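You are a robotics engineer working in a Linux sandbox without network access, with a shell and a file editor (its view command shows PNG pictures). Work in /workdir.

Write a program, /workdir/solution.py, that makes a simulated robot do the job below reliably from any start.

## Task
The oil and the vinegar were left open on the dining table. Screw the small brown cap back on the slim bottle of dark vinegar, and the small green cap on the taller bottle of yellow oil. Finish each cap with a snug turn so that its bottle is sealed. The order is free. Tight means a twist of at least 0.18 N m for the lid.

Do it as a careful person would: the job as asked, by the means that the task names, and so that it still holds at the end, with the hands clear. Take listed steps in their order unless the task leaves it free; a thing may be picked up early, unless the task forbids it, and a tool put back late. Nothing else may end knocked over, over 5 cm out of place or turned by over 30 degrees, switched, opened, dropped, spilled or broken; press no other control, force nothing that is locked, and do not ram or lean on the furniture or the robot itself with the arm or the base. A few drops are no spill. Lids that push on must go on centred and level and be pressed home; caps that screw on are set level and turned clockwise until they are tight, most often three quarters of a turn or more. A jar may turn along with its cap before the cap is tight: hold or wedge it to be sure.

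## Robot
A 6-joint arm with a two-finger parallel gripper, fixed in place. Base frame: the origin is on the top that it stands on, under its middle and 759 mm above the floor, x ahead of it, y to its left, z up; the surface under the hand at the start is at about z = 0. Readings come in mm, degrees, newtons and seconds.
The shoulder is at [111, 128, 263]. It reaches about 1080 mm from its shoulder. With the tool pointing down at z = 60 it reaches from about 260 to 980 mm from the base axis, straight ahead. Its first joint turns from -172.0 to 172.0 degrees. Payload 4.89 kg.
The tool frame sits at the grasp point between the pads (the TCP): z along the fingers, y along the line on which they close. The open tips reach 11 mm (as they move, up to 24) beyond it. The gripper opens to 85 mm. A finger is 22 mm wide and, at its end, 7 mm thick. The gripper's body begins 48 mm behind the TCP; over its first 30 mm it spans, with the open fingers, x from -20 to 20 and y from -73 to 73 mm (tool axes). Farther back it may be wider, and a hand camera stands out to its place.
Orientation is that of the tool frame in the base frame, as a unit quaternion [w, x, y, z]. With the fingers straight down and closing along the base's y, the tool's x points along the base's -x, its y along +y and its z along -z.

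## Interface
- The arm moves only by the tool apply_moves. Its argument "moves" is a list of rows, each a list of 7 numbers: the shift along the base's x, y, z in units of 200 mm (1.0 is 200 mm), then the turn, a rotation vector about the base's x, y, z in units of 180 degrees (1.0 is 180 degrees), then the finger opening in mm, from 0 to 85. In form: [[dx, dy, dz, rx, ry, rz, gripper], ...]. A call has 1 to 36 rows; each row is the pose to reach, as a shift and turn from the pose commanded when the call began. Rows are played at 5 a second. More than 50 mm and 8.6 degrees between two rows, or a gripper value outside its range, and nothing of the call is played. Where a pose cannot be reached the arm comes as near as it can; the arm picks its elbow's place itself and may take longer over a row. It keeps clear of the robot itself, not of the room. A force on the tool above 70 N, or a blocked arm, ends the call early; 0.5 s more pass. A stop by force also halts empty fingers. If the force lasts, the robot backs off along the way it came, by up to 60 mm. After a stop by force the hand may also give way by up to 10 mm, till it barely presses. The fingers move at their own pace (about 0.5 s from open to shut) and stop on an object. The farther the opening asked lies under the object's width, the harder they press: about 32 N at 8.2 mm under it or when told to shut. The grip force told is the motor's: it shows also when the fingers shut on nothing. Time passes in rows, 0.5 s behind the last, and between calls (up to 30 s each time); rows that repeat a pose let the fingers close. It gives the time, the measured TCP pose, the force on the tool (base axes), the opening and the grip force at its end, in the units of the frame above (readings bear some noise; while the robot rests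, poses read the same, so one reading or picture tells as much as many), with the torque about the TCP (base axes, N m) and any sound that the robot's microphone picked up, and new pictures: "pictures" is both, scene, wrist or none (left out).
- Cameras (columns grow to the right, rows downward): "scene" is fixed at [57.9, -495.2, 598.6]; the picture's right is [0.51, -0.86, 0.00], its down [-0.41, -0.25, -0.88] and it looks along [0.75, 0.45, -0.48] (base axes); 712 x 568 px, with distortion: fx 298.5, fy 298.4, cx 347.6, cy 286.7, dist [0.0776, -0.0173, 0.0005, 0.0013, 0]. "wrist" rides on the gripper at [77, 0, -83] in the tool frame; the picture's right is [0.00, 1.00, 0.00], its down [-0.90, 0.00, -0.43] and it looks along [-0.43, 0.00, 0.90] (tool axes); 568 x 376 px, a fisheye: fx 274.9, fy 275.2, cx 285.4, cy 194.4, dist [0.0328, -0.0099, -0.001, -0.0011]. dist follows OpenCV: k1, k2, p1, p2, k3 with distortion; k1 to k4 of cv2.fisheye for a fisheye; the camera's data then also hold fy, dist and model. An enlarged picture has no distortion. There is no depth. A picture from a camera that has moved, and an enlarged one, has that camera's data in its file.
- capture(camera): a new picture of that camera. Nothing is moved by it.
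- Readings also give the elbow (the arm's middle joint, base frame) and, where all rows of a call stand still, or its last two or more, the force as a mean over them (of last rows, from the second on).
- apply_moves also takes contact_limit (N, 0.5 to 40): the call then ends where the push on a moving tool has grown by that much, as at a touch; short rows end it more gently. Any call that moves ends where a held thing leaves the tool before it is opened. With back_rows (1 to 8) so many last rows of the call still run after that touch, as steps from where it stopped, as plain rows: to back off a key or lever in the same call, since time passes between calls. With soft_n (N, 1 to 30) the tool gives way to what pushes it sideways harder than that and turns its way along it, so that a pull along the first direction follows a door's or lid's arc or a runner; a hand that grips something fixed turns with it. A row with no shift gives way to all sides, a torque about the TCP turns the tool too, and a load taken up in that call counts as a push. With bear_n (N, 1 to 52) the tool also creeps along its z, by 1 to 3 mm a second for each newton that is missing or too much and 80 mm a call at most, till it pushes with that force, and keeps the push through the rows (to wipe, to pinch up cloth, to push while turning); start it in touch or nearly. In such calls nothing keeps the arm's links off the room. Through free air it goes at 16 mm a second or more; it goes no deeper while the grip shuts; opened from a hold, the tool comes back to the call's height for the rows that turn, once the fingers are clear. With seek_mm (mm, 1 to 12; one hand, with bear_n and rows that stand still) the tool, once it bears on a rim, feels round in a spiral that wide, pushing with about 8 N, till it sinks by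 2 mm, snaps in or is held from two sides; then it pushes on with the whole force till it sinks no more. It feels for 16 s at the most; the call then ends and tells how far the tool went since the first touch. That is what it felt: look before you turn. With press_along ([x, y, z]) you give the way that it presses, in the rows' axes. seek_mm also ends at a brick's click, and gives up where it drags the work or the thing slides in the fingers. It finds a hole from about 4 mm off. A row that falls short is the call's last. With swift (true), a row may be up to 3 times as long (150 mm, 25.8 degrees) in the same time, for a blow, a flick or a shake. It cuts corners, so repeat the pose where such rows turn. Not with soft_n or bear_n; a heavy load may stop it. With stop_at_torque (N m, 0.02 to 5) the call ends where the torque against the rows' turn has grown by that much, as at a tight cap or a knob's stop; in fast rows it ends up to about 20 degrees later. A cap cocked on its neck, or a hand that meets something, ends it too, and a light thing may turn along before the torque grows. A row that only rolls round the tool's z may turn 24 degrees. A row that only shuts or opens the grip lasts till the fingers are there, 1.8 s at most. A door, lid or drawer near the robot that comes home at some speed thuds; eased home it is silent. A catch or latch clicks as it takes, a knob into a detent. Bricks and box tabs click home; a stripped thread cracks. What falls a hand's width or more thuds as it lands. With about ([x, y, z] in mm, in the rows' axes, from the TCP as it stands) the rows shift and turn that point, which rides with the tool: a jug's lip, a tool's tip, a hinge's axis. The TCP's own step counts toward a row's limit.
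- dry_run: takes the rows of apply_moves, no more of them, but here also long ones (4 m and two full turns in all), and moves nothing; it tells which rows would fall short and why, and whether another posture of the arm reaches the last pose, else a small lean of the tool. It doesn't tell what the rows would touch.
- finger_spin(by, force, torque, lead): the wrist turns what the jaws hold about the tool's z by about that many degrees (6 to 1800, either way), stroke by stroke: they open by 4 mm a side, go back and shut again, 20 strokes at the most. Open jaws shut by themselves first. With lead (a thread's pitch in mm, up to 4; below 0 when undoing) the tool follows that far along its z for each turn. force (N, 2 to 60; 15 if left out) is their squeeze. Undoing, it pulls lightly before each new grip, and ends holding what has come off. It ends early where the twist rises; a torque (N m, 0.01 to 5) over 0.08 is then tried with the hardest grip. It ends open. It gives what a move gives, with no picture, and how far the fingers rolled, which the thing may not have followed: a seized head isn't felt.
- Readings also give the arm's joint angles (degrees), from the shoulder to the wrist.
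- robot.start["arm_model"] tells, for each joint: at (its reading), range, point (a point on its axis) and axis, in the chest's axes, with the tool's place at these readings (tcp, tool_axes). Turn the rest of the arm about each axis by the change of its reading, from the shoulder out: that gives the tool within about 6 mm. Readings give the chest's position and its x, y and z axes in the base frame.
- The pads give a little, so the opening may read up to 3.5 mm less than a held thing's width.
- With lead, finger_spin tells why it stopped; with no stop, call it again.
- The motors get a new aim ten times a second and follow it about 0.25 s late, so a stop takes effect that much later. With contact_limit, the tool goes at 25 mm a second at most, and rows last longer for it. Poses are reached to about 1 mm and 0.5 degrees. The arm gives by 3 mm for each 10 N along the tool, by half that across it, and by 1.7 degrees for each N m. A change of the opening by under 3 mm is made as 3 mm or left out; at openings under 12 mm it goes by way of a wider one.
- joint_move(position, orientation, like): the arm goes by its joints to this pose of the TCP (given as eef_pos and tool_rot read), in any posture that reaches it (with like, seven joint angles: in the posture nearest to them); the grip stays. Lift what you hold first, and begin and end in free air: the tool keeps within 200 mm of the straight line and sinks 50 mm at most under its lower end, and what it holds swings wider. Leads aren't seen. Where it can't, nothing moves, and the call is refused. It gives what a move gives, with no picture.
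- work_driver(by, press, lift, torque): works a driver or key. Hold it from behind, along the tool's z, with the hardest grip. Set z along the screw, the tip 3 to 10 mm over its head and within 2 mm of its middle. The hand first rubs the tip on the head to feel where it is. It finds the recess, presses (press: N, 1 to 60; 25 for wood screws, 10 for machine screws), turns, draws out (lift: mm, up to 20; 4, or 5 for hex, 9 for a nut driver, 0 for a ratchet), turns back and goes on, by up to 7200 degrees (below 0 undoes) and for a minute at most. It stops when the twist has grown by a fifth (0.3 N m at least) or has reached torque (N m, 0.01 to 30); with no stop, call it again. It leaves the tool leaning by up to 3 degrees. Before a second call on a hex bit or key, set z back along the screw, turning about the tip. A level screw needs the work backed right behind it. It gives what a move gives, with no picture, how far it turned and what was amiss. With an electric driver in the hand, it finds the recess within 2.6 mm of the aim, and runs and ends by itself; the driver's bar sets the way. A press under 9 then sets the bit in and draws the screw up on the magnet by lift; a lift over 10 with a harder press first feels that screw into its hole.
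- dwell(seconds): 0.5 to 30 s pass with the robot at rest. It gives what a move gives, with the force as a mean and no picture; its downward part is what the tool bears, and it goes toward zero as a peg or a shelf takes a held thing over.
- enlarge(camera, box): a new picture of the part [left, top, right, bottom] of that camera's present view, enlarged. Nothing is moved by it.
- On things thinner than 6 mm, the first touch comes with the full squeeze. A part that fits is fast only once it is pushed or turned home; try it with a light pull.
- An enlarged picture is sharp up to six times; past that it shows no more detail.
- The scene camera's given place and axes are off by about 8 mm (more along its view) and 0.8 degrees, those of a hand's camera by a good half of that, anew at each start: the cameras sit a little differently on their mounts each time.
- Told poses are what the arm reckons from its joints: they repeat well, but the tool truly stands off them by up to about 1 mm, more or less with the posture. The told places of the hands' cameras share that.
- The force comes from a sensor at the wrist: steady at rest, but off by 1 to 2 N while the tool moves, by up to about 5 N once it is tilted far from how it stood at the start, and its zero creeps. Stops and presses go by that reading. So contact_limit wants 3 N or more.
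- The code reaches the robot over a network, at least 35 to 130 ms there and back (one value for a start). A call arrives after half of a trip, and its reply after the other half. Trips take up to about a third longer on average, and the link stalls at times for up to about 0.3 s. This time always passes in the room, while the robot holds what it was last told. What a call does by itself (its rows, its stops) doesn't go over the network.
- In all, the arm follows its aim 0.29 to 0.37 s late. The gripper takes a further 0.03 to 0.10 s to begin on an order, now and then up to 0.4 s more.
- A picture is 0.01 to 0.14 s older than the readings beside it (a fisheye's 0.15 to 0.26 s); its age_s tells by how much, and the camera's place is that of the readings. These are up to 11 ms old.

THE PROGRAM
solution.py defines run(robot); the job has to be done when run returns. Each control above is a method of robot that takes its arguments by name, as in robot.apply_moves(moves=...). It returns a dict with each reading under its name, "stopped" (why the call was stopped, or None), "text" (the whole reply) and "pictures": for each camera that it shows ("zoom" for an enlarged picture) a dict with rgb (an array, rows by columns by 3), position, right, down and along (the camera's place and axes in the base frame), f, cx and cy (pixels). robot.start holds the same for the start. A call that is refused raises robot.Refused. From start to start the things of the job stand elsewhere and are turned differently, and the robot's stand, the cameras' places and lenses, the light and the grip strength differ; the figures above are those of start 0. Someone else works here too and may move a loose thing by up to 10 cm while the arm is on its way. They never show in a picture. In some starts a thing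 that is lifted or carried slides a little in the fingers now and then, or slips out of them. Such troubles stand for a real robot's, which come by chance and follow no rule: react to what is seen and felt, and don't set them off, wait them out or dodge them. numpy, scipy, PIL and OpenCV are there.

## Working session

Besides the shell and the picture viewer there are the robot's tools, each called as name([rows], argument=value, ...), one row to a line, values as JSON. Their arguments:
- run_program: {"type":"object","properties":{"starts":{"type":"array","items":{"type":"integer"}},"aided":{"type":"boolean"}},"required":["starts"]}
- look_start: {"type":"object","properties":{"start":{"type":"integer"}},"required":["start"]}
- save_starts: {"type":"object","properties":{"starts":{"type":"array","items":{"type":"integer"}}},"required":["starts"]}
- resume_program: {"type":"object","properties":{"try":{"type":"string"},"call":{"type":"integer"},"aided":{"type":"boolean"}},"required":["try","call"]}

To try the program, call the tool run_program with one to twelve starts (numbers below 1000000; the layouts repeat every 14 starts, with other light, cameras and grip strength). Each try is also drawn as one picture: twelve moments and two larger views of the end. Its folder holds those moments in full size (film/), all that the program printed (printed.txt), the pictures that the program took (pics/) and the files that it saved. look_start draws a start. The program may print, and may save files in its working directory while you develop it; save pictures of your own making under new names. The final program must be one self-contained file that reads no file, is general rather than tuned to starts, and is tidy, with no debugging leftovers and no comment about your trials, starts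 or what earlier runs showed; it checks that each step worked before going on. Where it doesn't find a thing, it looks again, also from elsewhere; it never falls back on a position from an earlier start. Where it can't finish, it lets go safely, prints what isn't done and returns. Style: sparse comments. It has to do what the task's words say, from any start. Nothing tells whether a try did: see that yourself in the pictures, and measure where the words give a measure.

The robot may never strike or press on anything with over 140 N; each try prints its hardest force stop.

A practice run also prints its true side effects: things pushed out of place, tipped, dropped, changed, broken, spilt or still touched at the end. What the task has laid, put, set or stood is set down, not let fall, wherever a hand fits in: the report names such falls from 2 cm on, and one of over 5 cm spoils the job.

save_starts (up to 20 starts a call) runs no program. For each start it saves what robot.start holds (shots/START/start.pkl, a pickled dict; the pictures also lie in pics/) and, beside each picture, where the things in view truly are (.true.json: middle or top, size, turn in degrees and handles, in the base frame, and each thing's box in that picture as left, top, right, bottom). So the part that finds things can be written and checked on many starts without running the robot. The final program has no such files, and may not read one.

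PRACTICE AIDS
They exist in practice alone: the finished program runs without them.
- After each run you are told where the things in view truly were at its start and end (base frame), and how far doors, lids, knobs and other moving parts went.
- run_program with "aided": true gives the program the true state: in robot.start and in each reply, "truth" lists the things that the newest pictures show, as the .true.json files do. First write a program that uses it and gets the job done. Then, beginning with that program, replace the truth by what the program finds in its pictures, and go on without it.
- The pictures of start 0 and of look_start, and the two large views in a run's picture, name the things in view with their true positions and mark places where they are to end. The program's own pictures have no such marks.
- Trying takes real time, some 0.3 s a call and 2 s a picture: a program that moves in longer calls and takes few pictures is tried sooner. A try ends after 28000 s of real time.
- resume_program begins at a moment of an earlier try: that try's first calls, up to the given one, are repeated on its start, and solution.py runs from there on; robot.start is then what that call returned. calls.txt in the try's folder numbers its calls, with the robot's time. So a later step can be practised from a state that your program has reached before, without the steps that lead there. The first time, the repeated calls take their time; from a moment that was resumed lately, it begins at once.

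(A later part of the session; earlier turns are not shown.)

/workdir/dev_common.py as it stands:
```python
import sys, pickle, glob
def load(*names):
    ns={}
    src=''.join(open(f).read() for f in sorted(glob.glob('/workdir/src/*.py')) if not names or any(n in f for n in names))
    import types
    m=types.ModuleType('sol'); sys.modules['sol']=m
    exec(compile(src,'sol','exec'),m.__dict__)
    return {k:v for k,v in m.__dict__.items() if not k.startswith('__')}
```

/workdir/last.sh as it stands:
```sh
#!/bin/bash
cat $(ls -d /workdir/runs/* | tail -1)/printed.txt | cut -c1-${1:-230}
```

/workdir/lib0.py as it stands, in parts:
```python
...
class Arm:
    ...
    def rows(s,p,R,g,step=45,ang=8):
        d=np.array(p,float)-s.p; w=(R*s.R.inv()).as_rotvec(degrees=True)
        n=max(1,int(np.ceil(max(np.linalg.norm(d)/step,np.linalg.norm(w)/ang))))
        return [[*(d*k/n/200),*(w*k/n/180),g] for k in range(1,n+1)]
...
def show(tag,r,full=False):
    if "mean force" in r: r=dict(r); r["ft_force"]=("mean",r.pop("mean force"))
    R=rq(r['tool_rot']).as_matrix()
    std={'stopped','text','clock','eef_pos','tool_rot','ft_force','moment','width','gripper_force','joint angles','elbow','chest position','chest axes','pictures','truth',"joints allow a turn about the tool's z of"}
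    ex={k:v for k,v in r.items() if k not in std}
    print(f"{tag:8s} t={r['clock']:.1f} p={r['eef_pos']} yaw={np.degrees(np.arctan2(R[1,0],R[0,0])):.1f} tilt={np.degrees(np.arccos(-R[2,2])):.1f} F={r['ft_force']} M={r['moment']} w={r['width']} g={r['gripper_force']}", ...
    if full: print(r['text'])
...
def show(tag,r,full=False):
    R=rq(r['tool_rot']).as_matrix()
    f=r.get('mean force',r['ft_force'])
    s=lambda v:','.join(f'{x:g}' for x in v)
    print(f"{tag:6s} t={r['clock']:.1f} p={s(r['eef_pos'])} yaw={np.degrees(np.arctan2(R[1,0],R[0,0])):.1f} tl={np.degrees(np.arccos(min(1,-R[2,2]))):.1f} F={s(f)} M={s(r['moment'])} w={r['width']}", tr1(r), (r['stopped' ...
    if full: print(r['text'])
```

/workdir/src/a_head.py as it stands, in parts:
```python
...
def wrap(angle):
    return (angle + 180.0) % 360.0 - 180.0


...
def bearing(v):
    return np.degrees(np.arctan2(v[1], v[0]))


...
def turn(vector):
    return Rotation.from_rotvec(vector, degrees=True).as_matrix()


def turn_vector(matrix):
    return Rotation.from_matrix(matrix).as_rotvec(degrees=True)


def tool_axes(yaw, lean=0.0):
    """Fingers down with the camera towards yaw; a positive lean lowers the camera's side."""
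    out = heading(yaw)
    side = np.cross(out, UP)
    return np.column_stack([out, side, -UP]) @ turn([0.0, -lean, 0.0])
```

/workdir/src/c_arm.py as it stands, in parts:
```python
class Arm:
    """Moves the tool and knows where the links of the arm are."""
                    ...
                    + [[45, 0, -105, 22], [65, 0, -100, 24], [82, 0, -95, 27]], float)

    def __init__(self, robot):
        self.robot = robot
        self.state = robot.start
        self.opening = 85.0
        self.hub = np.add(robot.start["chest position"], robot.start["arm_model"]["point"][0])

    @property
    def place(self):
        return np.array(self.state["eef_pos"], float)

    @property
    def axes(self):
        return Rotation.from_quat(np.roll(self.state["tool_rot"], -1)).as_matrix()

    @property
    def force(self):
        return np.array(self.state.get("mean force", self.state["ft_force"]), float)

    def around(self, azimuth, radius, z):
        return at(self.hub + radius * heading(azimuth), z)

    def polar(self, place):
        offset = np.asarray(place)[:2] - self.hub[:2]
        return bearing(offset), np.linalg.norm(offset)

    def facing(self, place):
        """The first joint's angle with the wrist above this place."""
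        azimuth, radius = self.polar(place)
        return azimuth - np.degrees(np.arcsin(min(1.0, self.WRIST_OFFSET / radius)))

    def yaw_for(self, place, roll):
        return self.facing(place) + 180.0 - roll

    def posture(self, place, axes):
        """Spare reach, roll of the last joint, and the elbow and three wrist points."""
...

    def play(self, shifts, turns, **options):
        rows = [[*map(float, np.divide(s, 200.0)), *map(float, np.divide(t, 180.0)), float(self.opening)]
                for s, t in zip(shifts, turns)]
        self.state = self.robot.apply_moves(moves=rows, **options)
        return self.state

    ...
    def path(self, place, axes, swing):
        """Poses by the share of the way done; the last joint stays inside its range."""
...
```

```bash
cd /workdir; python3 - <<'E'
s=open('src/c_arm.py').read()
i=s.index('    def play(')
s=s[:i]+'''    def rows(self, poses, origin):
        """The rows that lead through these poses from the pose origin."""
        return [[*map(float, (place - origin[0]) / 200), *map(float, turn_vector(axes @ origin[1].T) / 180),
                 float(self.opening)] for place, axes in poses]

    def play(self, rows, **options):
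        """Plays rows and tells whether they ran to their end."""
        self.state = self.robot.apply_moves(moves=rows, **options)
        return not self.state["stopped"] and "out of reach" not in self.state["text"]

    def stand(self, rows=2, **options):
        return self.play([[0.0] * 6 + [float(self.opening)]] * rows, **options)

    def grip(self, opening):
        self.opening = opening
        self.stand(3)
        return self.state["width"]

    def way(self, start, goal, swing=False, step=35.0):
        """Poses along a line, or an arc around the base; the last joint stays inside its range."""
        (place0, axes0), (place1, axes1) = start, goal
        (azimuth0, radius0), (azimuth1, radius1) = self.polar(place0), self.polar(place1)
        guess = self.facing(place1) - self.facing(place0) - self.posture(*goal)[1] + self.posture(*start)[1]
        yawed = guess + wrap(bearing(axes1[:, 1]) - bearing(axes0[:, 1]) - guess)
        rest = turn_vector(turn(-yawed * UP) @ axes1 @ axes0.T)
        length = np.linalg.norm(place1 - place0)
        if swing:
            length = np.linalg.norm([np.radians(azimuth1 - azimuth0) * max(radius0, radius1),
                                     radius1 - radius0, place1[2] - place0[2]])
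        count = int(max(length / step, (abs(yawed) + np.linalg.norm(rest)) / 7.5)) + 1
        poses = []
        for t in np.arange(1, count + 1) / count:
            place = place0 + t * (place1 - place0)
            if swing:
                place = self.around(azimuth0 + t * (azimuth1 - azimuth0), radius0 + t * (radius1 - radius0), place[2])
            poses.append((place, turn(t * yawed * UP) @ turn(t * rest) @ axes0))
        return poses

    def follow(self, poses, **options):
        origin = self.pose
        for first in range(0, len(poses), 20):
            part = poses[first:first + 20]
            if not self.play(self.rows(part + part[-1:] * (first + 20 >= len(poses)), origin), **options):
                return False
            origin = part[-1]
        return True

    def move(self, place, axes=None, step=35.0, **options):
        goal = np.asarray(place, float), self.axes if axes is None else axes
        return self.follow(self.way(self.pose, goal, step=step), **options)

    def settle(self, place, axes):
        """Moves to a pose and takes out what is left of the error."""
        for _ in range(3):
            if not self.move(place, axes):
                return False
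            if np.linalg.norm(self.place - place) < 0.8 and np.linalg.norm(turn_vector(axes @ self.axes.T)) < 0.5:
                break
        return True

    def can_follow(self, poses):
        if min(self.posture(*pose)[0] for pose in poses) < 2:
            return False
        few = poses[::-1][::len(poses) // 34 + 1][::-1]
        try:
            return "would fall short" not in self.robot.dry_run(moves=self.rows(few, self.pose))["text"]
        except self.robot.Refused:
            return False

'''
s=s.replace('''    @property
    def force(self):''','''    @property
    def pose(self):
        return self.place, self.axes

    @property
    def force(self):''')
open('src/c_arm.py','w').write(s)
E
cat >> dev_common.py <<'E'
import numpy as np
from lib0 import show
def truth(r,T):
    for t in r.get('truth',[]):
        n={'condiment bottle':'vinegar','vegetable oil bottle':'oil'}.get(t['name'])
        if t['name']=='lid': n='green' if max(t['size'])>35 else 'brown'
        if n: T[n]=t
    return T
E
cat > solution.py <<'E'
import sys; sys.path.insert(0,'/workdir')
from dev_common import *
globals().update(load())
def run(robot):
    a=Arm(robot); a.opening=58
    def go(p,R): assert a.follow(a.way(a.pose,(np.array(p,float),R),swing=True)),a.state['text']
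    cap=np.array([389,-346,9.]); b=np.array([662,-642,273.]); L=12; G=np.array([0,0,19.])
    R=tool_axes(a.yaw_for(cap,0),L)
    go(cap-R@G+320*UP,R); a.move(cap-R@G+30*UP,R); a.settle(cap-R@G,R); a.grip(0); show('grip',a.state)
    G=(cap-a.place)@a.axes; held=a.axes.T@UP
    a.move(a.place+320*UP)
    R=tool_axes(a.yaw_for(b,0),L)
    go(b-R@G+30*UP,R); robot.capture(camera='wrist')
    print(robot.dry_run(moves=[[0,0,0.01,0,0,0,0]])['text'])
    for off in ((0,0),(1.5,0),(0,-2.5),(-3.5,0),(0,4.5)):
        p=b-R@G+at(off,15); a.settle(p,R); print(off)
        a.move(p-20*UP,step=4,contact_limit=4); show('touch',a.state)
        a.stand(6,bear_n=8,soft_n=1,press_along=[0,0,-1]); show('bear',a.state)
        if a.place[2]>p[2]-14:
            a.stand(6,bear_n=10,seek_mm=5,press_along=[0,0,-1]); show('seek',a.state); print(a.state['text'].split('\n')[-1])
        a.move(a.place+25*UP,step=6); show('lift',a.state)
E
cat > cmp.sh <<'E'
#!/bin/bash
/workdir/last.sh 300 | sed 's/\.0//g; s/ w=[0-9.]*//; s/stopped in row/stop/' | cut -c1-${1:-170}
E
chmod +x cmp.sh
```

```text
(no output)
```

run_program(starts=[0], aided=true)

```text
start 0: the program ran to its end; ended at 132 s after 34 calls; force stops 0; side effects: cooking oil bottle/cap is still touched; picture: runs/012_start0/film.png
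truly, at the start (base frame, mm): condiment bottle middle [520.0, -518.0, 117.0], turned -106.0 degrees; vegetable oil bottle middle [662.0, -642.0, 137.0], turned 160.0 degrees
truly, at the end (base frame, mm): condiment bottle middle [520.0, -518.0, 117.0], turned -106.0 degrees; vegetable oil bottle middle [662.0, -642.0, 137.0], turned 159.0 degrees; lid middle [661.0, -632.0, 303.0], turned 143.0 degrees; lid middle [467.0, -636.0, 9.0], turned 135.0 degrees; monday evening lid middle [843.0, -353.0, 19.0], turned to -0.0 degrees (shut 0.0, open 85.0)
truly, parts that move: sunday evening lid turns from 0 (shut) to 85 (open) degrees: -0 at the start, -0 to -0 on the way, -0 at the end; saturday evening lid turns from 0 (shut) to 85 (open) degrees: -0 at the start, -0 to -0 on the way, -0 at the end; friday evening lid turns from 0 (shut) to 85 (open) degrees: -0 at the start, -0 to -0 on the way, -0 at the end; sunday morning lid turns from 0 (shut) to 85 (open) degrees: -0 at the start, -0 to -0 on the way, -0 at the end; monday evening lid turns from 0 (shut) to 85 (open) degrees: -0 at the start, -0 to -0 on the way, -0 at the end; tuesday evening lid turns from 0 (shut) to 85 (open) degrees: -0 at the start, -0 to -0 on the way, -0 at the end; wednesday evening lid turns from 0 (shut) to 85 (open) degrees: -0 at the start, -0 to -0 on the way, -0 at the end
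0.1 yaw=124.3 tl=12.1 F=-0.7,0.6,2.5 M=-0.05,-0.09,0 w=36.4 vege [662.0, -642.0, 137.0] y159.0 t0 | lid [663.0, -644.0, 282.0] y142.0 t1 stopped in row 4: the force on the tool changed by as much as was aske
bear   t=66.9 p=660.2,-640.6,300.1 yaw=124.2 tl=12.2 F=-0.91,0.87,6.8 M=-0.02,-0.1,-0.01 w=36.4 vege [662.0, -642.0, 137.0] y159.0 t0 | lid [663.0, -644.0, 282.0] y142.0 t1 
seek   t=83.8 p=658.4,-635.6,300.9 yaw=124.3 tl=12.4 F=-0.48,0.58,9.12 M=-0.06,-0.03,0.01 w=36.4 vege [661.0, -640.0, 137.0] y159.0 t1 | lid [661.0, -639.0, 282.0] y142.0 t1 
chest axes: [[1.0, 0.0, 0.0002], [0.0, 1.0, -0.0002], [-0.0002, 0.0002, 1.0]]
lift   t=85.7 p=658.4,-635.5,320.4 yaw=124.3 tl=12.1 F=-0.1,0.4,0.1 M=-0.04,-0.01,-0.01 w=36.4 vege [662.0, -642.0, 137.0] y159.0 t0 | lid [661.0, -639.0, 302.0] y142.0 t1 
(-3.5, 0)
touch  t=88.3 p=657,-638.9,300.5 yaw=124.8 tl=12.2 F=-0.5,0.9,2 M=-0.08,-0.04,-0.01 w=36.4 vege [662.0, -642.0, 137.0] y159.0 t0 | lid [660.0, -642.0, 282.0] y143.0 t1 stopped in row 5: the force on the tool changed by as much as was aske
bear   t=90.2 p=657,-638.9,300.4 yaw=124.8 tl=12.4 F=-1.32,1.17,6.84 M=-0.07,-0.14,0 w=36.4 vege [662.0, -642.0, 137.0] y159.0 t0 | lid [660.0, -643.0, 282.0] y143.0 t0 
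seek   t=107.1 p=655.8,-634.8,300.8 yaw=124.6 tl=12.8 F=-0.06,0.36,9.19 M=-0.19,-0.14,0.01 w=36.4 vege [661.0, -641.0, 137.0] y159.0 t1 | lid [659.0, -638.0, 283.0] y143.0 t0 
chest axes: [[1.0, 0.0, 0.0002], [0.0, 1.0, -0.0002], [-0.0002, 0.0002, 1.0]]
lift   t=109.0 p=655.2,-633.7,321 yaw=124.5 tl=12.1 F=-0.5,0.7,0.9 M=-0.05,-0.05,-0.01 w=36.4 vege [662.0, -642.0, 137.0] y159.0 t0 | lid [658.0, -637.0, 303.0] y143.0 t1 
(0, 4.5)
touch  t=111.6 p=660.7,-634.2,300.4 yaw=124.6 tl=12.1 F=-0.3,0.4,2.3 M=0.02,0.01,-0.01 w=36.4 vege [662.0, -642.0, 137.0] y159.0 t0 | lid [663.0, -638.0, 282.0] y143.0 t0 stopped in row 5: the force on the tool changed by as much as was aske
bear   t=113.5 p=660.7,-634.2,300.3 yaw=124.6 tl=12.4 F=-0.34,0.44,6.61 M=-0.05,-0.04,-0.02 w=36.4 vege [662.0, -642.0, 137.0] y159.0 t0 | lid [663.0, -638.0, 282.0] y143.0 t0 
seek   t=130.4 p=659,-629.5,300.9 yaw=124.6 tl=12.7 F=-0.35,0.24,9.19 M=-0.24,-0.17,0 w=36.4 vege [661.0, -640.0, 137.0] y159.0 t1 | lid [662.0, -633.0, 283.0] y143.0 t1 
chest axes: [[1.0, 0.0, 0.0002], [0.0, 1.0, -0.0002], [-0.0002, 0.0002, 1.0]]
lift   t=132.3 p=658.5,-628.7,321.5 yaw=124.5 tl=12.0 F=-0.8,0.3,0.1 M=-0.03,-0.09,0 w=36.4 vege [662.0, -642.0, 137.0] y159.0 t0 | lid [661.0, -632.0, 303.0] y143.0 t0
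```

```bash
cd /workdir; ./cmp.sh | head -16
```

```text
grip   t=8.4 p=387.8,-342.5,27.1 yaw=117.2 tl=11.9 F=-0.33,1.11,1.46 M=-0.1,-01,0  
every row is in reach
(0, 0)
touch  t=17.4 p=660.2,-638.8,300.3 yaw=124.2 tl=12.2 F=0.3,0.3,1.9 M=-03,06,-03 vege [662, -642, 137] y160 t0 | lid [663, -642, 282] y142 t0 stop 4: the force on the tool
bear   t=19.3 p=660.2,-638.7,300.3 yaw=124.3 tl=12.3 F=06,0.72,6.78 M=-01,0.12,-03 vege [662, -642, 137] y160 t0 | lid [663, -642, 282] y142 t0 
seek   t=36.2 p=658.6,-634,300.7 yaw=124.3 tl=12.1 F=-0.78,0.51,8.92 M=0,-05,04 vege [661, -640, 137] y159 t1 | lid [661, -637, 282] y142 t0 
chest axes: [[1, 0, 0002], [0, 1, -0002], [-0002, 0002, 1]]
lift   t=38.1 p=659.1,-633.5,321 yaw=124.2 tl=11.9 F=-0.7,0.9,0.6 M=-09,-08,-01 vege [662, -642, 137] y159 t0 | lid [662, -637, 303] y142 t0 
(1.5, 0)
touch  t=41.6 p=661.5,-639.1,300.4 yaw=124.7 tl=12 F=0.2,0,1.7 M=01,06,01 vege [662, -642, 137] y159 t0 | lid [664, -643, 282] y143 t0 stop 4: the force on the tool chang
bear   t=43.6 p=661.5,-639,300.3 yaw=124.8 tl=12.2 F=02,0.13,72 M=0.1,06,0 vege [662, -642, 137] y159 t0 | lid [664, -643, 282] y143 t0 
seek   t=60.5 p=660,-634.9,300.5 yaw=124.8 tl=12.4 F=-0.77,0.53,96 M=-0.13,-01,03 vege [661, -640, 137] y159 t1 | lid [663, -639, 282] y143 t1 
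chest axes: [[1, 0, 0002], [0, 1, -0002], [-0002, 0002, 1]]
lift   t=62.4 p=660.4,-633.9,320.7 yaw=124.7 tl=12.1 F=-1.1,0.3,0.8 M=-01,-0.13,01 vege [662, -642, 137] y159 t0 | lid [663, -637, 302] y143 t1 
(0, -2.5)
touch  t=65 p=660,-640.6,300.1 yaw=124.3 tl=12.1 F=-0.7,0.6,2.5 M=-05,-09,0 vege [662, -642, 137] y159 t0 | lid [663, -644, 282] y142 t1 stop 4: the force on the tool cha
```

```bash
cd /workdir && ls && cat solution.py && cat dev_common.py lib0.py
```

```text
__pycache__
cmp.sh
dev_common.py
dev_data.py
exp_collect.py
kin.py
last.sh
lib0.py
mounts.pkl
pics
runs
shots
solution.py
src
start0
t_cal.py
t_col.py
t_dir.py
t_find.py
t_kin.py
t_neck0.py
t_zoom.py
tile.py
v
import sys; sys.path.insert(0,'/workdir')
from dev_common import *
globals().update(load())
def run(robot):
    a=Arm(robot); a.opening=58
    def go(p,R): assert a.follow(a.way(a.pose,(np.array(p,float),R),swing=True)),a.state['text']
    cap=np.array([389,-346,9.]); b=np.array([662,-642,273.]); L=12; G=np.array([0,0,19.])
    R=tool_axes(a.yaw_for(cap,0),L)
    go(cap-R@G+320*UP,R); a.move(cap-R@G+30*UP,R); a.settle(cap-R@G,R); a.grip(0); show('grip',a.state)
    G=(cap-a.place)@a.axes; held=a.axes.T@UP
    a.move(a.place+320*UP)
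    R=tool_axes(a.yaw_for(b,0),L)
    go(b-R@G+30*UP,R); robot.capture(camera='wrist')
    print(robot.dry_run(moves=[[0,0,0.01,0,0,0,0]])['text'])
    for off in ((0,0),(1.5,0),(0,-2.5),(-3.5,0),(0,4.5)):
        p=b-R@G+at(off,15); a.settle(p,R); print(off)
        a.move(p-20*UP,step=4,contact_limit=4); show('touch',a.state)
        a.stand(6,bear_n=8,soft_n=1,press_along=[0,0,-1]); show('bear',a.state)
        if a.place[2]>p[2]-14:
            a.stand(6,bear_n=10,seek_mm=5,press_along=[0,0,-1]); show('seek',a.state); print(a.state['text'].split('\n')[-1])
        a.move(a.place+25*UP,step=6); show('lift',a.state)
import sys, pickle, glob
def load(*names):
    ns={}
    src=''.join(open(f).read() for f in sorted(glob.glob('/workdir/src/*.py')) if not names or any(n in f for n in names))
    import types
    m=types.ModuleType('sol'); sys.modules['sol']=m
    exec(compile(src,'sol','exec'),m.__dict__)
    return {k:v for k,v in m.__dict__.items() if not k.startswith('__')}
import numpy as np
from lib0 import show
def truth(r,T):
    for t in r.get('truth',[]):
        n={'condiment bottle':'vinegar','vegetable oil bottle':'oil'}.get(t['name'])
        if t['name']=='lid': n='green' if max(t['size'])>35 else 'brown'
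        if n: T[n]=t
    return T
import numpy as np, cv2, pickle
from scipy.spatial.transform import Rotation as Rot
def rq(q): return Rot.from_quat([q[1],q[2],q[3],q[0]])
def down(yaw):  # tool x (camera side) points along yaw
    c,s=np.cos(np.radians(yaw)),np.sin(np.radians(yaw))
    return Rot.from_matrix(np.array([[c,s,0],[s,-c,0],[0,0,-1]]).T)
class Arm:
    def __init__(s,robot):
        s.r=robot; s.last=robot.start; s.g=85
    @property
    def p(s): return np.array(s.last['eef_pos'],float)
    @property
    def R(s): return rq(s.last['tool_rot'])
    def rows(s,p,R,g,step=45,ang=8):
        d=np.array(p,float)-s.p; w=(R*s.R.inv()).as_rotvec(degrees=True)
        n=max(1,int(np.ceil(max(np.linalg.norm(d)/step,np.linalg.norm(w)/ang))))
        return [[*(d*k/n/200),*(w*k/n/180),g] for k in range(1,n+1)]
    def go(s,p,R=None,g=None,step=45,ang=8,**kw):
        R=s.R if R is None else R
        s.g=s.g if g is None else g
        rows=s.rows(p,R,s.g,step,ang)
        while len(rows)>34:
            s.last=s.r.apply_moves(moves=[[float(v) for v in r] for r in rows[:30]])
            rows=s.rows(p,R,s.g,step,ang)
        rows+= [rows[-1]]
        s.last=s.r.apply_moves(moves=[[float(v) for v in r] for r in rows],**kw)
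        return s.last
def show(tag,r,full=False):
    if "mean force" in r: r=dict(r); r["ft_force"]=("mean",r.pop("mean force"))
    R=rq(r['tool_rot']).as_matrix()
    std={'stopped','text','clock','eef_pos','tool_rot','ft_force','moment','width','gripper_force','joint angles','elbow','chest position','chest axes','pictures','truth',"joints allow a turn about the tool's z of"}
    ex={k:v for k,v in r.items() if k not in std}
    print(f"{tag:8s} t={r['clock']:.1f} p={r['eef_pos']} yaw={np.degrees(np.arctan2(R[1,0],R[0,0])):.1f} tilt={np.degrees(np.arccos(-R[2,2])):.1f} F={r['ft_force']} M={r['moment']} w={r['width']} g={r['gripper_force']}", r['stopped'] or '', ex or '')
    if full: print(r['text'])
def tr(r):
    for t in r.get('truth',[]):
        if t['name']=='lid' or 'bottle' in t['name'] or 'cap' in t['name']: print('      ',{k:v for k,v in t.items() if k not in('size',)})
def tr1(r):
    return ' | '.join(f"{t['name'][:4]} {t['centre']} y{t['yaw']} t{t['tilt']}" for t in r.get('truth',[]) if (t['name']=='lid' and t['centre'][2]>50) or 'bottle' in t['name'] and np.hypot(t['centre'][0]-r['eef_pos'][0],t['centre'][1]-r['eef_pos'][1])<60)
def show(tag,r,full=False):
    R=rq(r['tool_rot']).as_matrix()
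    f=r.get('mean force',r['ft_force'])
    s=lambda v:','.join(f'{x:g}' for x in v)
    print(f"{tag:6s} t={r['clock']:.1f} p={s(r['eef_pos'])} yaw={np.degrees(np.arctan2(R[1,0],R[0,0])):.1f} tl={np.degrees(np.arccos(min(1,-R[2,2]))):.1f} F={s(f)} M={s(r['moment'])} w={r['width']}", tr1(r), (r['stopped'] or '')[:70])
    if full: print(r['text'])
```

```bash
cd /workdir && cat src/a_head.py src/b_view.py src/c_arm.py
```

```text
"""Screws the brown cap on the vinegar bottle and the green cap on the oil bottle.

Lengths are in mm and angles in degrees, in the base frame unless said otherwise.
"""
from dataclasses import dataclass

import cv2
import numpy as np
from scipy import ndimage
from scipy.optimize import least_squares
from scipy.spatial.transform import Rotation

UP = np.array([0.0, 0.0, 1.0])


class Failed(Exception):
    """A step did not work."""


def unit(v):
    return v / np.linalg.norm(v, axis=-1, keepdims=True)


def wrap(angle):
    return (angle + 180.0) % 360.0 - 180.0


def heading(angle):
    return np.array([np.cos(np.radians(angle)), np.sin(np.radians(angle)), 0.0])


def bearing(v):
    return np.degrees(np.arctan2(v[1], v[0]))


def at(xy, z):
    return np.array([xy[0], xy[1], z], float)


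def turn(vector):
    return Rotation.from_rotvec(vector, degrees=True).as_matrix()


def turn_vector(matrix):
    return Rotation.from_matrix(matrix).as_rotvec(degrees=True)


def tool_axes(yaw, lean=0.0):
    """Fingers down with the camera towards yaw; a positive lean lowers the camera's side."""
    out = heading(yaw)
    side = np.cross(out, UP)
    return np.column_stack([out, side, -UP]) @ turn([0.0, -lean, 0.0])


class View:
    """A picture with its camera. A hand camera's view shares the calibration of its mount."""

    def __init__(self, picture, mount=None):
        self.rgb = picture["rgb"].astype(np.float32)
        self.told_place = np.array(picture["position"], float)
        told = np.column_stack([picture[key] for key in ("right", "down", "along")])
        self.told_axes = Rotation.from_matrix(told).as_matrix()
        self.focal = np.array([picture["f"], picture.get("fy", picture["f"])])
        self.centre = np.array([picture["cx"], picture["cy"]]) - 0.5
        self.model = picture.get("model")
        self.dist = picture.get("dist")
        self.mount = np.zeros(6) if mount is None else mount
        self.usable = np.ones(self.rgb.shape[:2], np.float32)

    @property
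    def place(self):
        return self.told_place + self.told_axes @ self.mount[:3]

    @property
    def axes(self):
        return self.told_axes @ turn(self.mount[3:])

    def project(self, points):
        local = (points - self.place) @ self.axes
        depth = np.maximum(local[..., 2:], 1e-3)
        flat = local[..., :2] / depth
        r2 = np.maximum((flat ** 2).sum(-1, keepdims=True), 1e-12)
        if self.model == "fisheye":
            angle = np.arctan(np.sqrt(r2))
            flat = flat * angle * np.polyval([*self.dist[::-1], 1], angle ** 2) / np.sqrt(r2)
        elif self.model == "radial":
            k1, k2, p1, p2, k3 = self.dist
            r2 = np.minimum(r2, 3.0)
            x, y = flat[..., :1], flat[..., 1:]
            flat = flat * np.polyval([k3, k2, k1, 1], r2) + np.concatenate(
                [2 * p1 * x * y + p2 * (r2 + 2 * x * x), p1 * (r2 + 2 * y * y) + 2 * p2 * x * y], -1)
        return flat * self.focal + self.centre

    def rays(self, pixels):
        """Directions of a hand camera's pixels."""
        flat = (pixels - self.centre) / self.focal
        if self.model == "fisheye":
            bent = angle = np.maximum(np.linalg.norm(flat, axis=-1, keepdims=True), 1e-9)
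            for _ in range(5):
                angle = bent / np.polyval([*self.dist[::-1], 1], angle ** 2)
            flat = flat * np.tan(np.minimum(angle, 1.5)) / bent
        return unit(np.concatenate([flat, np.ones_like(flat[..., :1])], -1)) @ self.axes.T

    def ground(self, pixels, z=0.0):
        rays = self.rays(pixels)
        return self.place + rays * (z - self.place[2]) / rays[..., 2:]

    def sample(self, image, points):
        """Values of an image of this view at points in space; zero outside of it."""
        pixels = self.project(points)
        count = pixels[..., 0].size
        grid = np.full((count // 1024 + 1, 1024, 2), -9.0, np.float32)
        grid.reshape(-1, 2)[:count] = np.clip(pixels.reshape(-1, 2), -9, 9999)
        values = cv2.remap(image, grid, None, cv2.INTER_LINEAR)
        return values.reshape(-1, *image.shape[2:])[:count].reshape(points.shape[:-1] + image.shape[2:])

    def sees(self, points):
        return self.sample(self.usable, points) > 0.99

    def hide_hand(self, place, axes, opening):
        """Marks the fingers and the lens's dark corners as unusable."""
        rows, columns = np.indices(self.usable.shape)
        rays = self.rays(np.dstack([columns, rows]))
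        free = rays @ self.axes[:, 2] > np.cos(np.radians(57))
        eye, rays = (self.place - place) @ axes, rays @ axes
        for x in (15.0, 0.0, -15.0):
            hit = eye + rays * (x - eye[0]) / np.minimum(rays[..., :1], -1e-6)
            y, z = np.abs(hit[..., 1]), hit[..., 2]
            tips = 32.0 if opening < 80 else 20.0
            free &= ~((z < tips) & (y < 85) & ((y > opening / 2 - 9) | (z < -30)))
        self.usable = free.astype(np.float32)

    def cloth(self):
        bright, dim = self.rgb.max(-1), self.rgb.min(-1)
        return (bright > 110) & (dim > 0.7 * bright)

    def white(self):
        """The tablecloth's colour in this picture."""
        pixels = self.rgb[self.cloth() & (self.usable > 0)]
        if len(pixels) < 500:
            return np.full(3, 200.0, np.float32)
        return np.median(pixels[pixels[:, 1] >= np.median(pixels[:, 1])], axis=0)


def table_direction(views, arm):
    """The azimuth in which the tablecloth runs farthest from the robot's stand."""
    azimuths = np.arange(-150.0, 151.0, 3.0)
    points = np.array([[arm.around(a, r, 0.0) for r in range(350, 1201, 15)] for a in azimuths])
    seen = sum(view.sees(points).astype(float) for view in views)
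    white = sum(view.sample(view.cloth().astype(np.float32), points) * view.sees(points) for view in views)
    share = ndimage.uniform_filter((white + 0.04) / (seen + 0.1), (3, 9))
    run = (share * np.minimum.accumulate(np.minimum(share, 0.5), axis=1))[:, 12:].mean(1)
    return azimuths[np.argmax(ndimage.gaussian_filter1d(run, 5, mode="constant"))]


class Arm:
    """Moves the tool and knows where the links of the arm are."""

    UPPER, FORE, WRIST, HAND = 425.0, 392.0, 100.0, 242.0
    ELBOW_OFFSET, WRIST_OFFSET = 7.0, 134.0
    ROLL_LIMIT = 168.0
    # Spheres (x, y, z, radius) in the tool frame: body, wrist flange and camera.
    BODY = np.array([[0, 0, -z, 44] for z in range(100, 261, 20)]
                    + [[0, y, -z, 25] for y in (-25, 0, 25) for z in (60, 80)]
                    + [[45, 0, -105, 22], [65, 0, -100, 24], [82, 0, -95, 27]], float)

    def __init__(self, robot):
        self.robot = robot
        self.state = robot.start
        self.opening = 85.0
        self.hub = np.add(robot.start["chest position"], robot.start["arm_model"]["point"][0])

    @property
    def place(self):
        return np.array(self.state["eef_pos"], float)

    @property
    def axes(self):
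        return Rotation.from_quat(np.roll(self.state["tool_rot"], -1)).as_matrix()

    @property
    def pose(self):
        return self.place, self.axes

    @property
    def force(self):
        return np.array(self.state.get("mean force", self.state["ft_force"]), float)

    def around(self, azimuth, radius, z):
        return at(self.hub + radius * heading(azimuth), z)

    def polar(self, place):
        offset = np.asarray(place)[:2] - self.hub[:2]
        return bearing(offset), np.linalg.norm(offset)

    def facing(self, place):
        """The first joint's angle with the wrist above this place."""
        azimuth, radius = self.polar(place)
        return azimuth - np.degrees(np.arcsin(min(1.0, self.WRIST_OFFSET / radius)))

    def yaw_for(self, place, roll):
        return self.facing(place) + 180.0 - roll

    def posture(self, place, axes):
        """Spare reach, roll of the last joint, and the elbow and three wrist points."""
        wrist3 = place - self.HAND * axes[:, 2]
        out = heading(self.facing(wrist3))
        side = np.cross(UP, out)
        along = unit(np.cross(axes[:, 2], side))
        wrist2 = wrist3 - self.WRIST * along
        wrist1 = wrist2 - (self.WRIST_OFFSET - self.ELBOW_OFFSET) * side
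        root = self.hub + self.ELBOW_OFFSET * side
        span = np.linalg.norm(wrist1 - root)
        ahead = (wrist1 - root) / span
        foot = (span ** 2 + self.UPPER ** 2 - self.FORE ** 2) / (2 * span)
        rise = np.sqrt(max(self.UPPER ** 2 - foot ** 2, 0.0))
        elbow = root + foot * ahead + rise * np.cross(ahead, side)
        roll = np.degrees(np.arctan2(along @ axes[:, 1], -along @ axes[:, 0]))
        spare = min(self.UPPER + self.FORE - span, span - 200.0)
        return spare, roll, (elbow, wrist1, wrist2, wrist3)

    def spheres(self, place, axes, opening):
        elbow, wrist1, wrist2, wrist3 = self.posture(place, axes)[2]
        side, along = unit(wrist2 - wrist1), unit(wrist3 - wrist2)
        links = np.vstack([np.linspace(elbow, wrist1, 14),
                           np.linspace(wrist1 - 20 * side, wrist2, 7),
                           np.linspace(wrist2 - 20 * along, wrist3, 6)])
        half = opening / 2
        fingers = [[0, s * y, z, r] for s in (-1, 1) for y, z, r in (
            (half + 3, 12, 12), (half + 6, -5, 13), (half + 12, -25, 16),
            (half / 2 + 30, -48, 19), (52, -68, 21))]
        hand = np.vstack([self.BODY, fingers])
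        return (np.vstack([links, place + hand[:, :3] @ axes.T]),
                np.concatenate([np.full(len(links), 45.0), hand[:, 3]]))

    def rows(self, poses, origin):
        """The rows that lead through these poses from the pose origin."""
        return [[*map(float, (place - origin[0]) / 200), *map(float, turn_vector(axes @ origin[1].T) / 180),
                 float(self.opening)] for place, axes in poses]

    def play(self, rows, **options):
        """Plays rows and tells whether they ran to their end."""
        self.state = self.robot.apply_moves(moves=rows, **options)
        return not self.state["stopped"] and "out of reach" not in self.state["text"]

    def stand(self, rows=2, **options):
        return self.play([[0.0] * 6 + [float(self.opening)]] * rows, **options)

    def grip(self, opening):
        self.opening = opening
        self.stand(3)
        return self.state["width"]

    def way(self, start, goal, swing=False, step=35.0):
        """Poses along a line, or an arc around the base; the last joint stays inside its range."""
        (place0, axes0), (place1, axes1) = start, goal
        (azimuth0, radius0), (azimuth1, radius1) = self.polar(place0), self.polar(place1)
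        guess = self.facing(place1) - self.facing(place0) - self.posture(*goal)[1] + self.posture(*start)[1]
        yawed = guess + wrap(bearing(axes1[:, 1]) - bearing(axes0[:, 1]) - guess)
        rest = turn_vector(turn(-yawed * UP) @ axes1 @ axes0.T)
        length = np.linalg.norm(place1 - place0)
        if swing:
            length = np.linalg.norm([np.radians(azimuth1 - azimuth0) * max(radius0, radius1),
                                     radius1 - radius0, place1[2] - place0[2]])
        count = int(max(length / step, (abs(yawed) + np.linalg.norm(rest)) / 7.5)) + 1
        poses = []
        for t in np.arange(1, count + 1) / count:
            place = place0 + t * (place1 - place0)
            if swing:
                place = self.around(azimuth0 + t * (azimuth1 - azimuth0), radius0 + t * (radius1 - radius0), place[2])
            poses.append((place, turn(t * yawed * UP) @ turn(t * rest) @ axes0))
        return poses

    def follow(self, poses, **options):
        origin = self.pose
        for first in range(0, len(poses), 20):
            part = poses[first:first + 20]
            if not self.play(self.rows(part + part[-1:] * (first + 20 >= len(poses)), origin), **options):
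                return False
            origin = part[-1]
        return True

    def move(self, place, axes=None, step=35.0, **options):
        goal = np.asarray(place, float), self.axes if axes is None else axes
        return self.follow(self.way(self.pose, goal, step=step), **options)

    def settle(self, place, axes):
        """Moves to a pose and takes out what is left of the error."""
        for _ in range(3):
            if not self.move(place, axes):
                return False
            if np.linalg.norm(self.place - place) < 0.8 and np.linalg.norm(turn_vector(axes @ self.axes.T)) < 0.5:
                break
        return True

    def can_follow(self, poses):
        if min(self.posture(*pose)[0] for pose in poses) < 2:
            return False
        few = poses[::-1][::len(poses) // 34 + 1][::-1]
        try:
            return "would fall short" not in self.robot.dry_run(moves=self.rows(few, self.pose))["text"]
        except self.robot.Refused:
            return False
```

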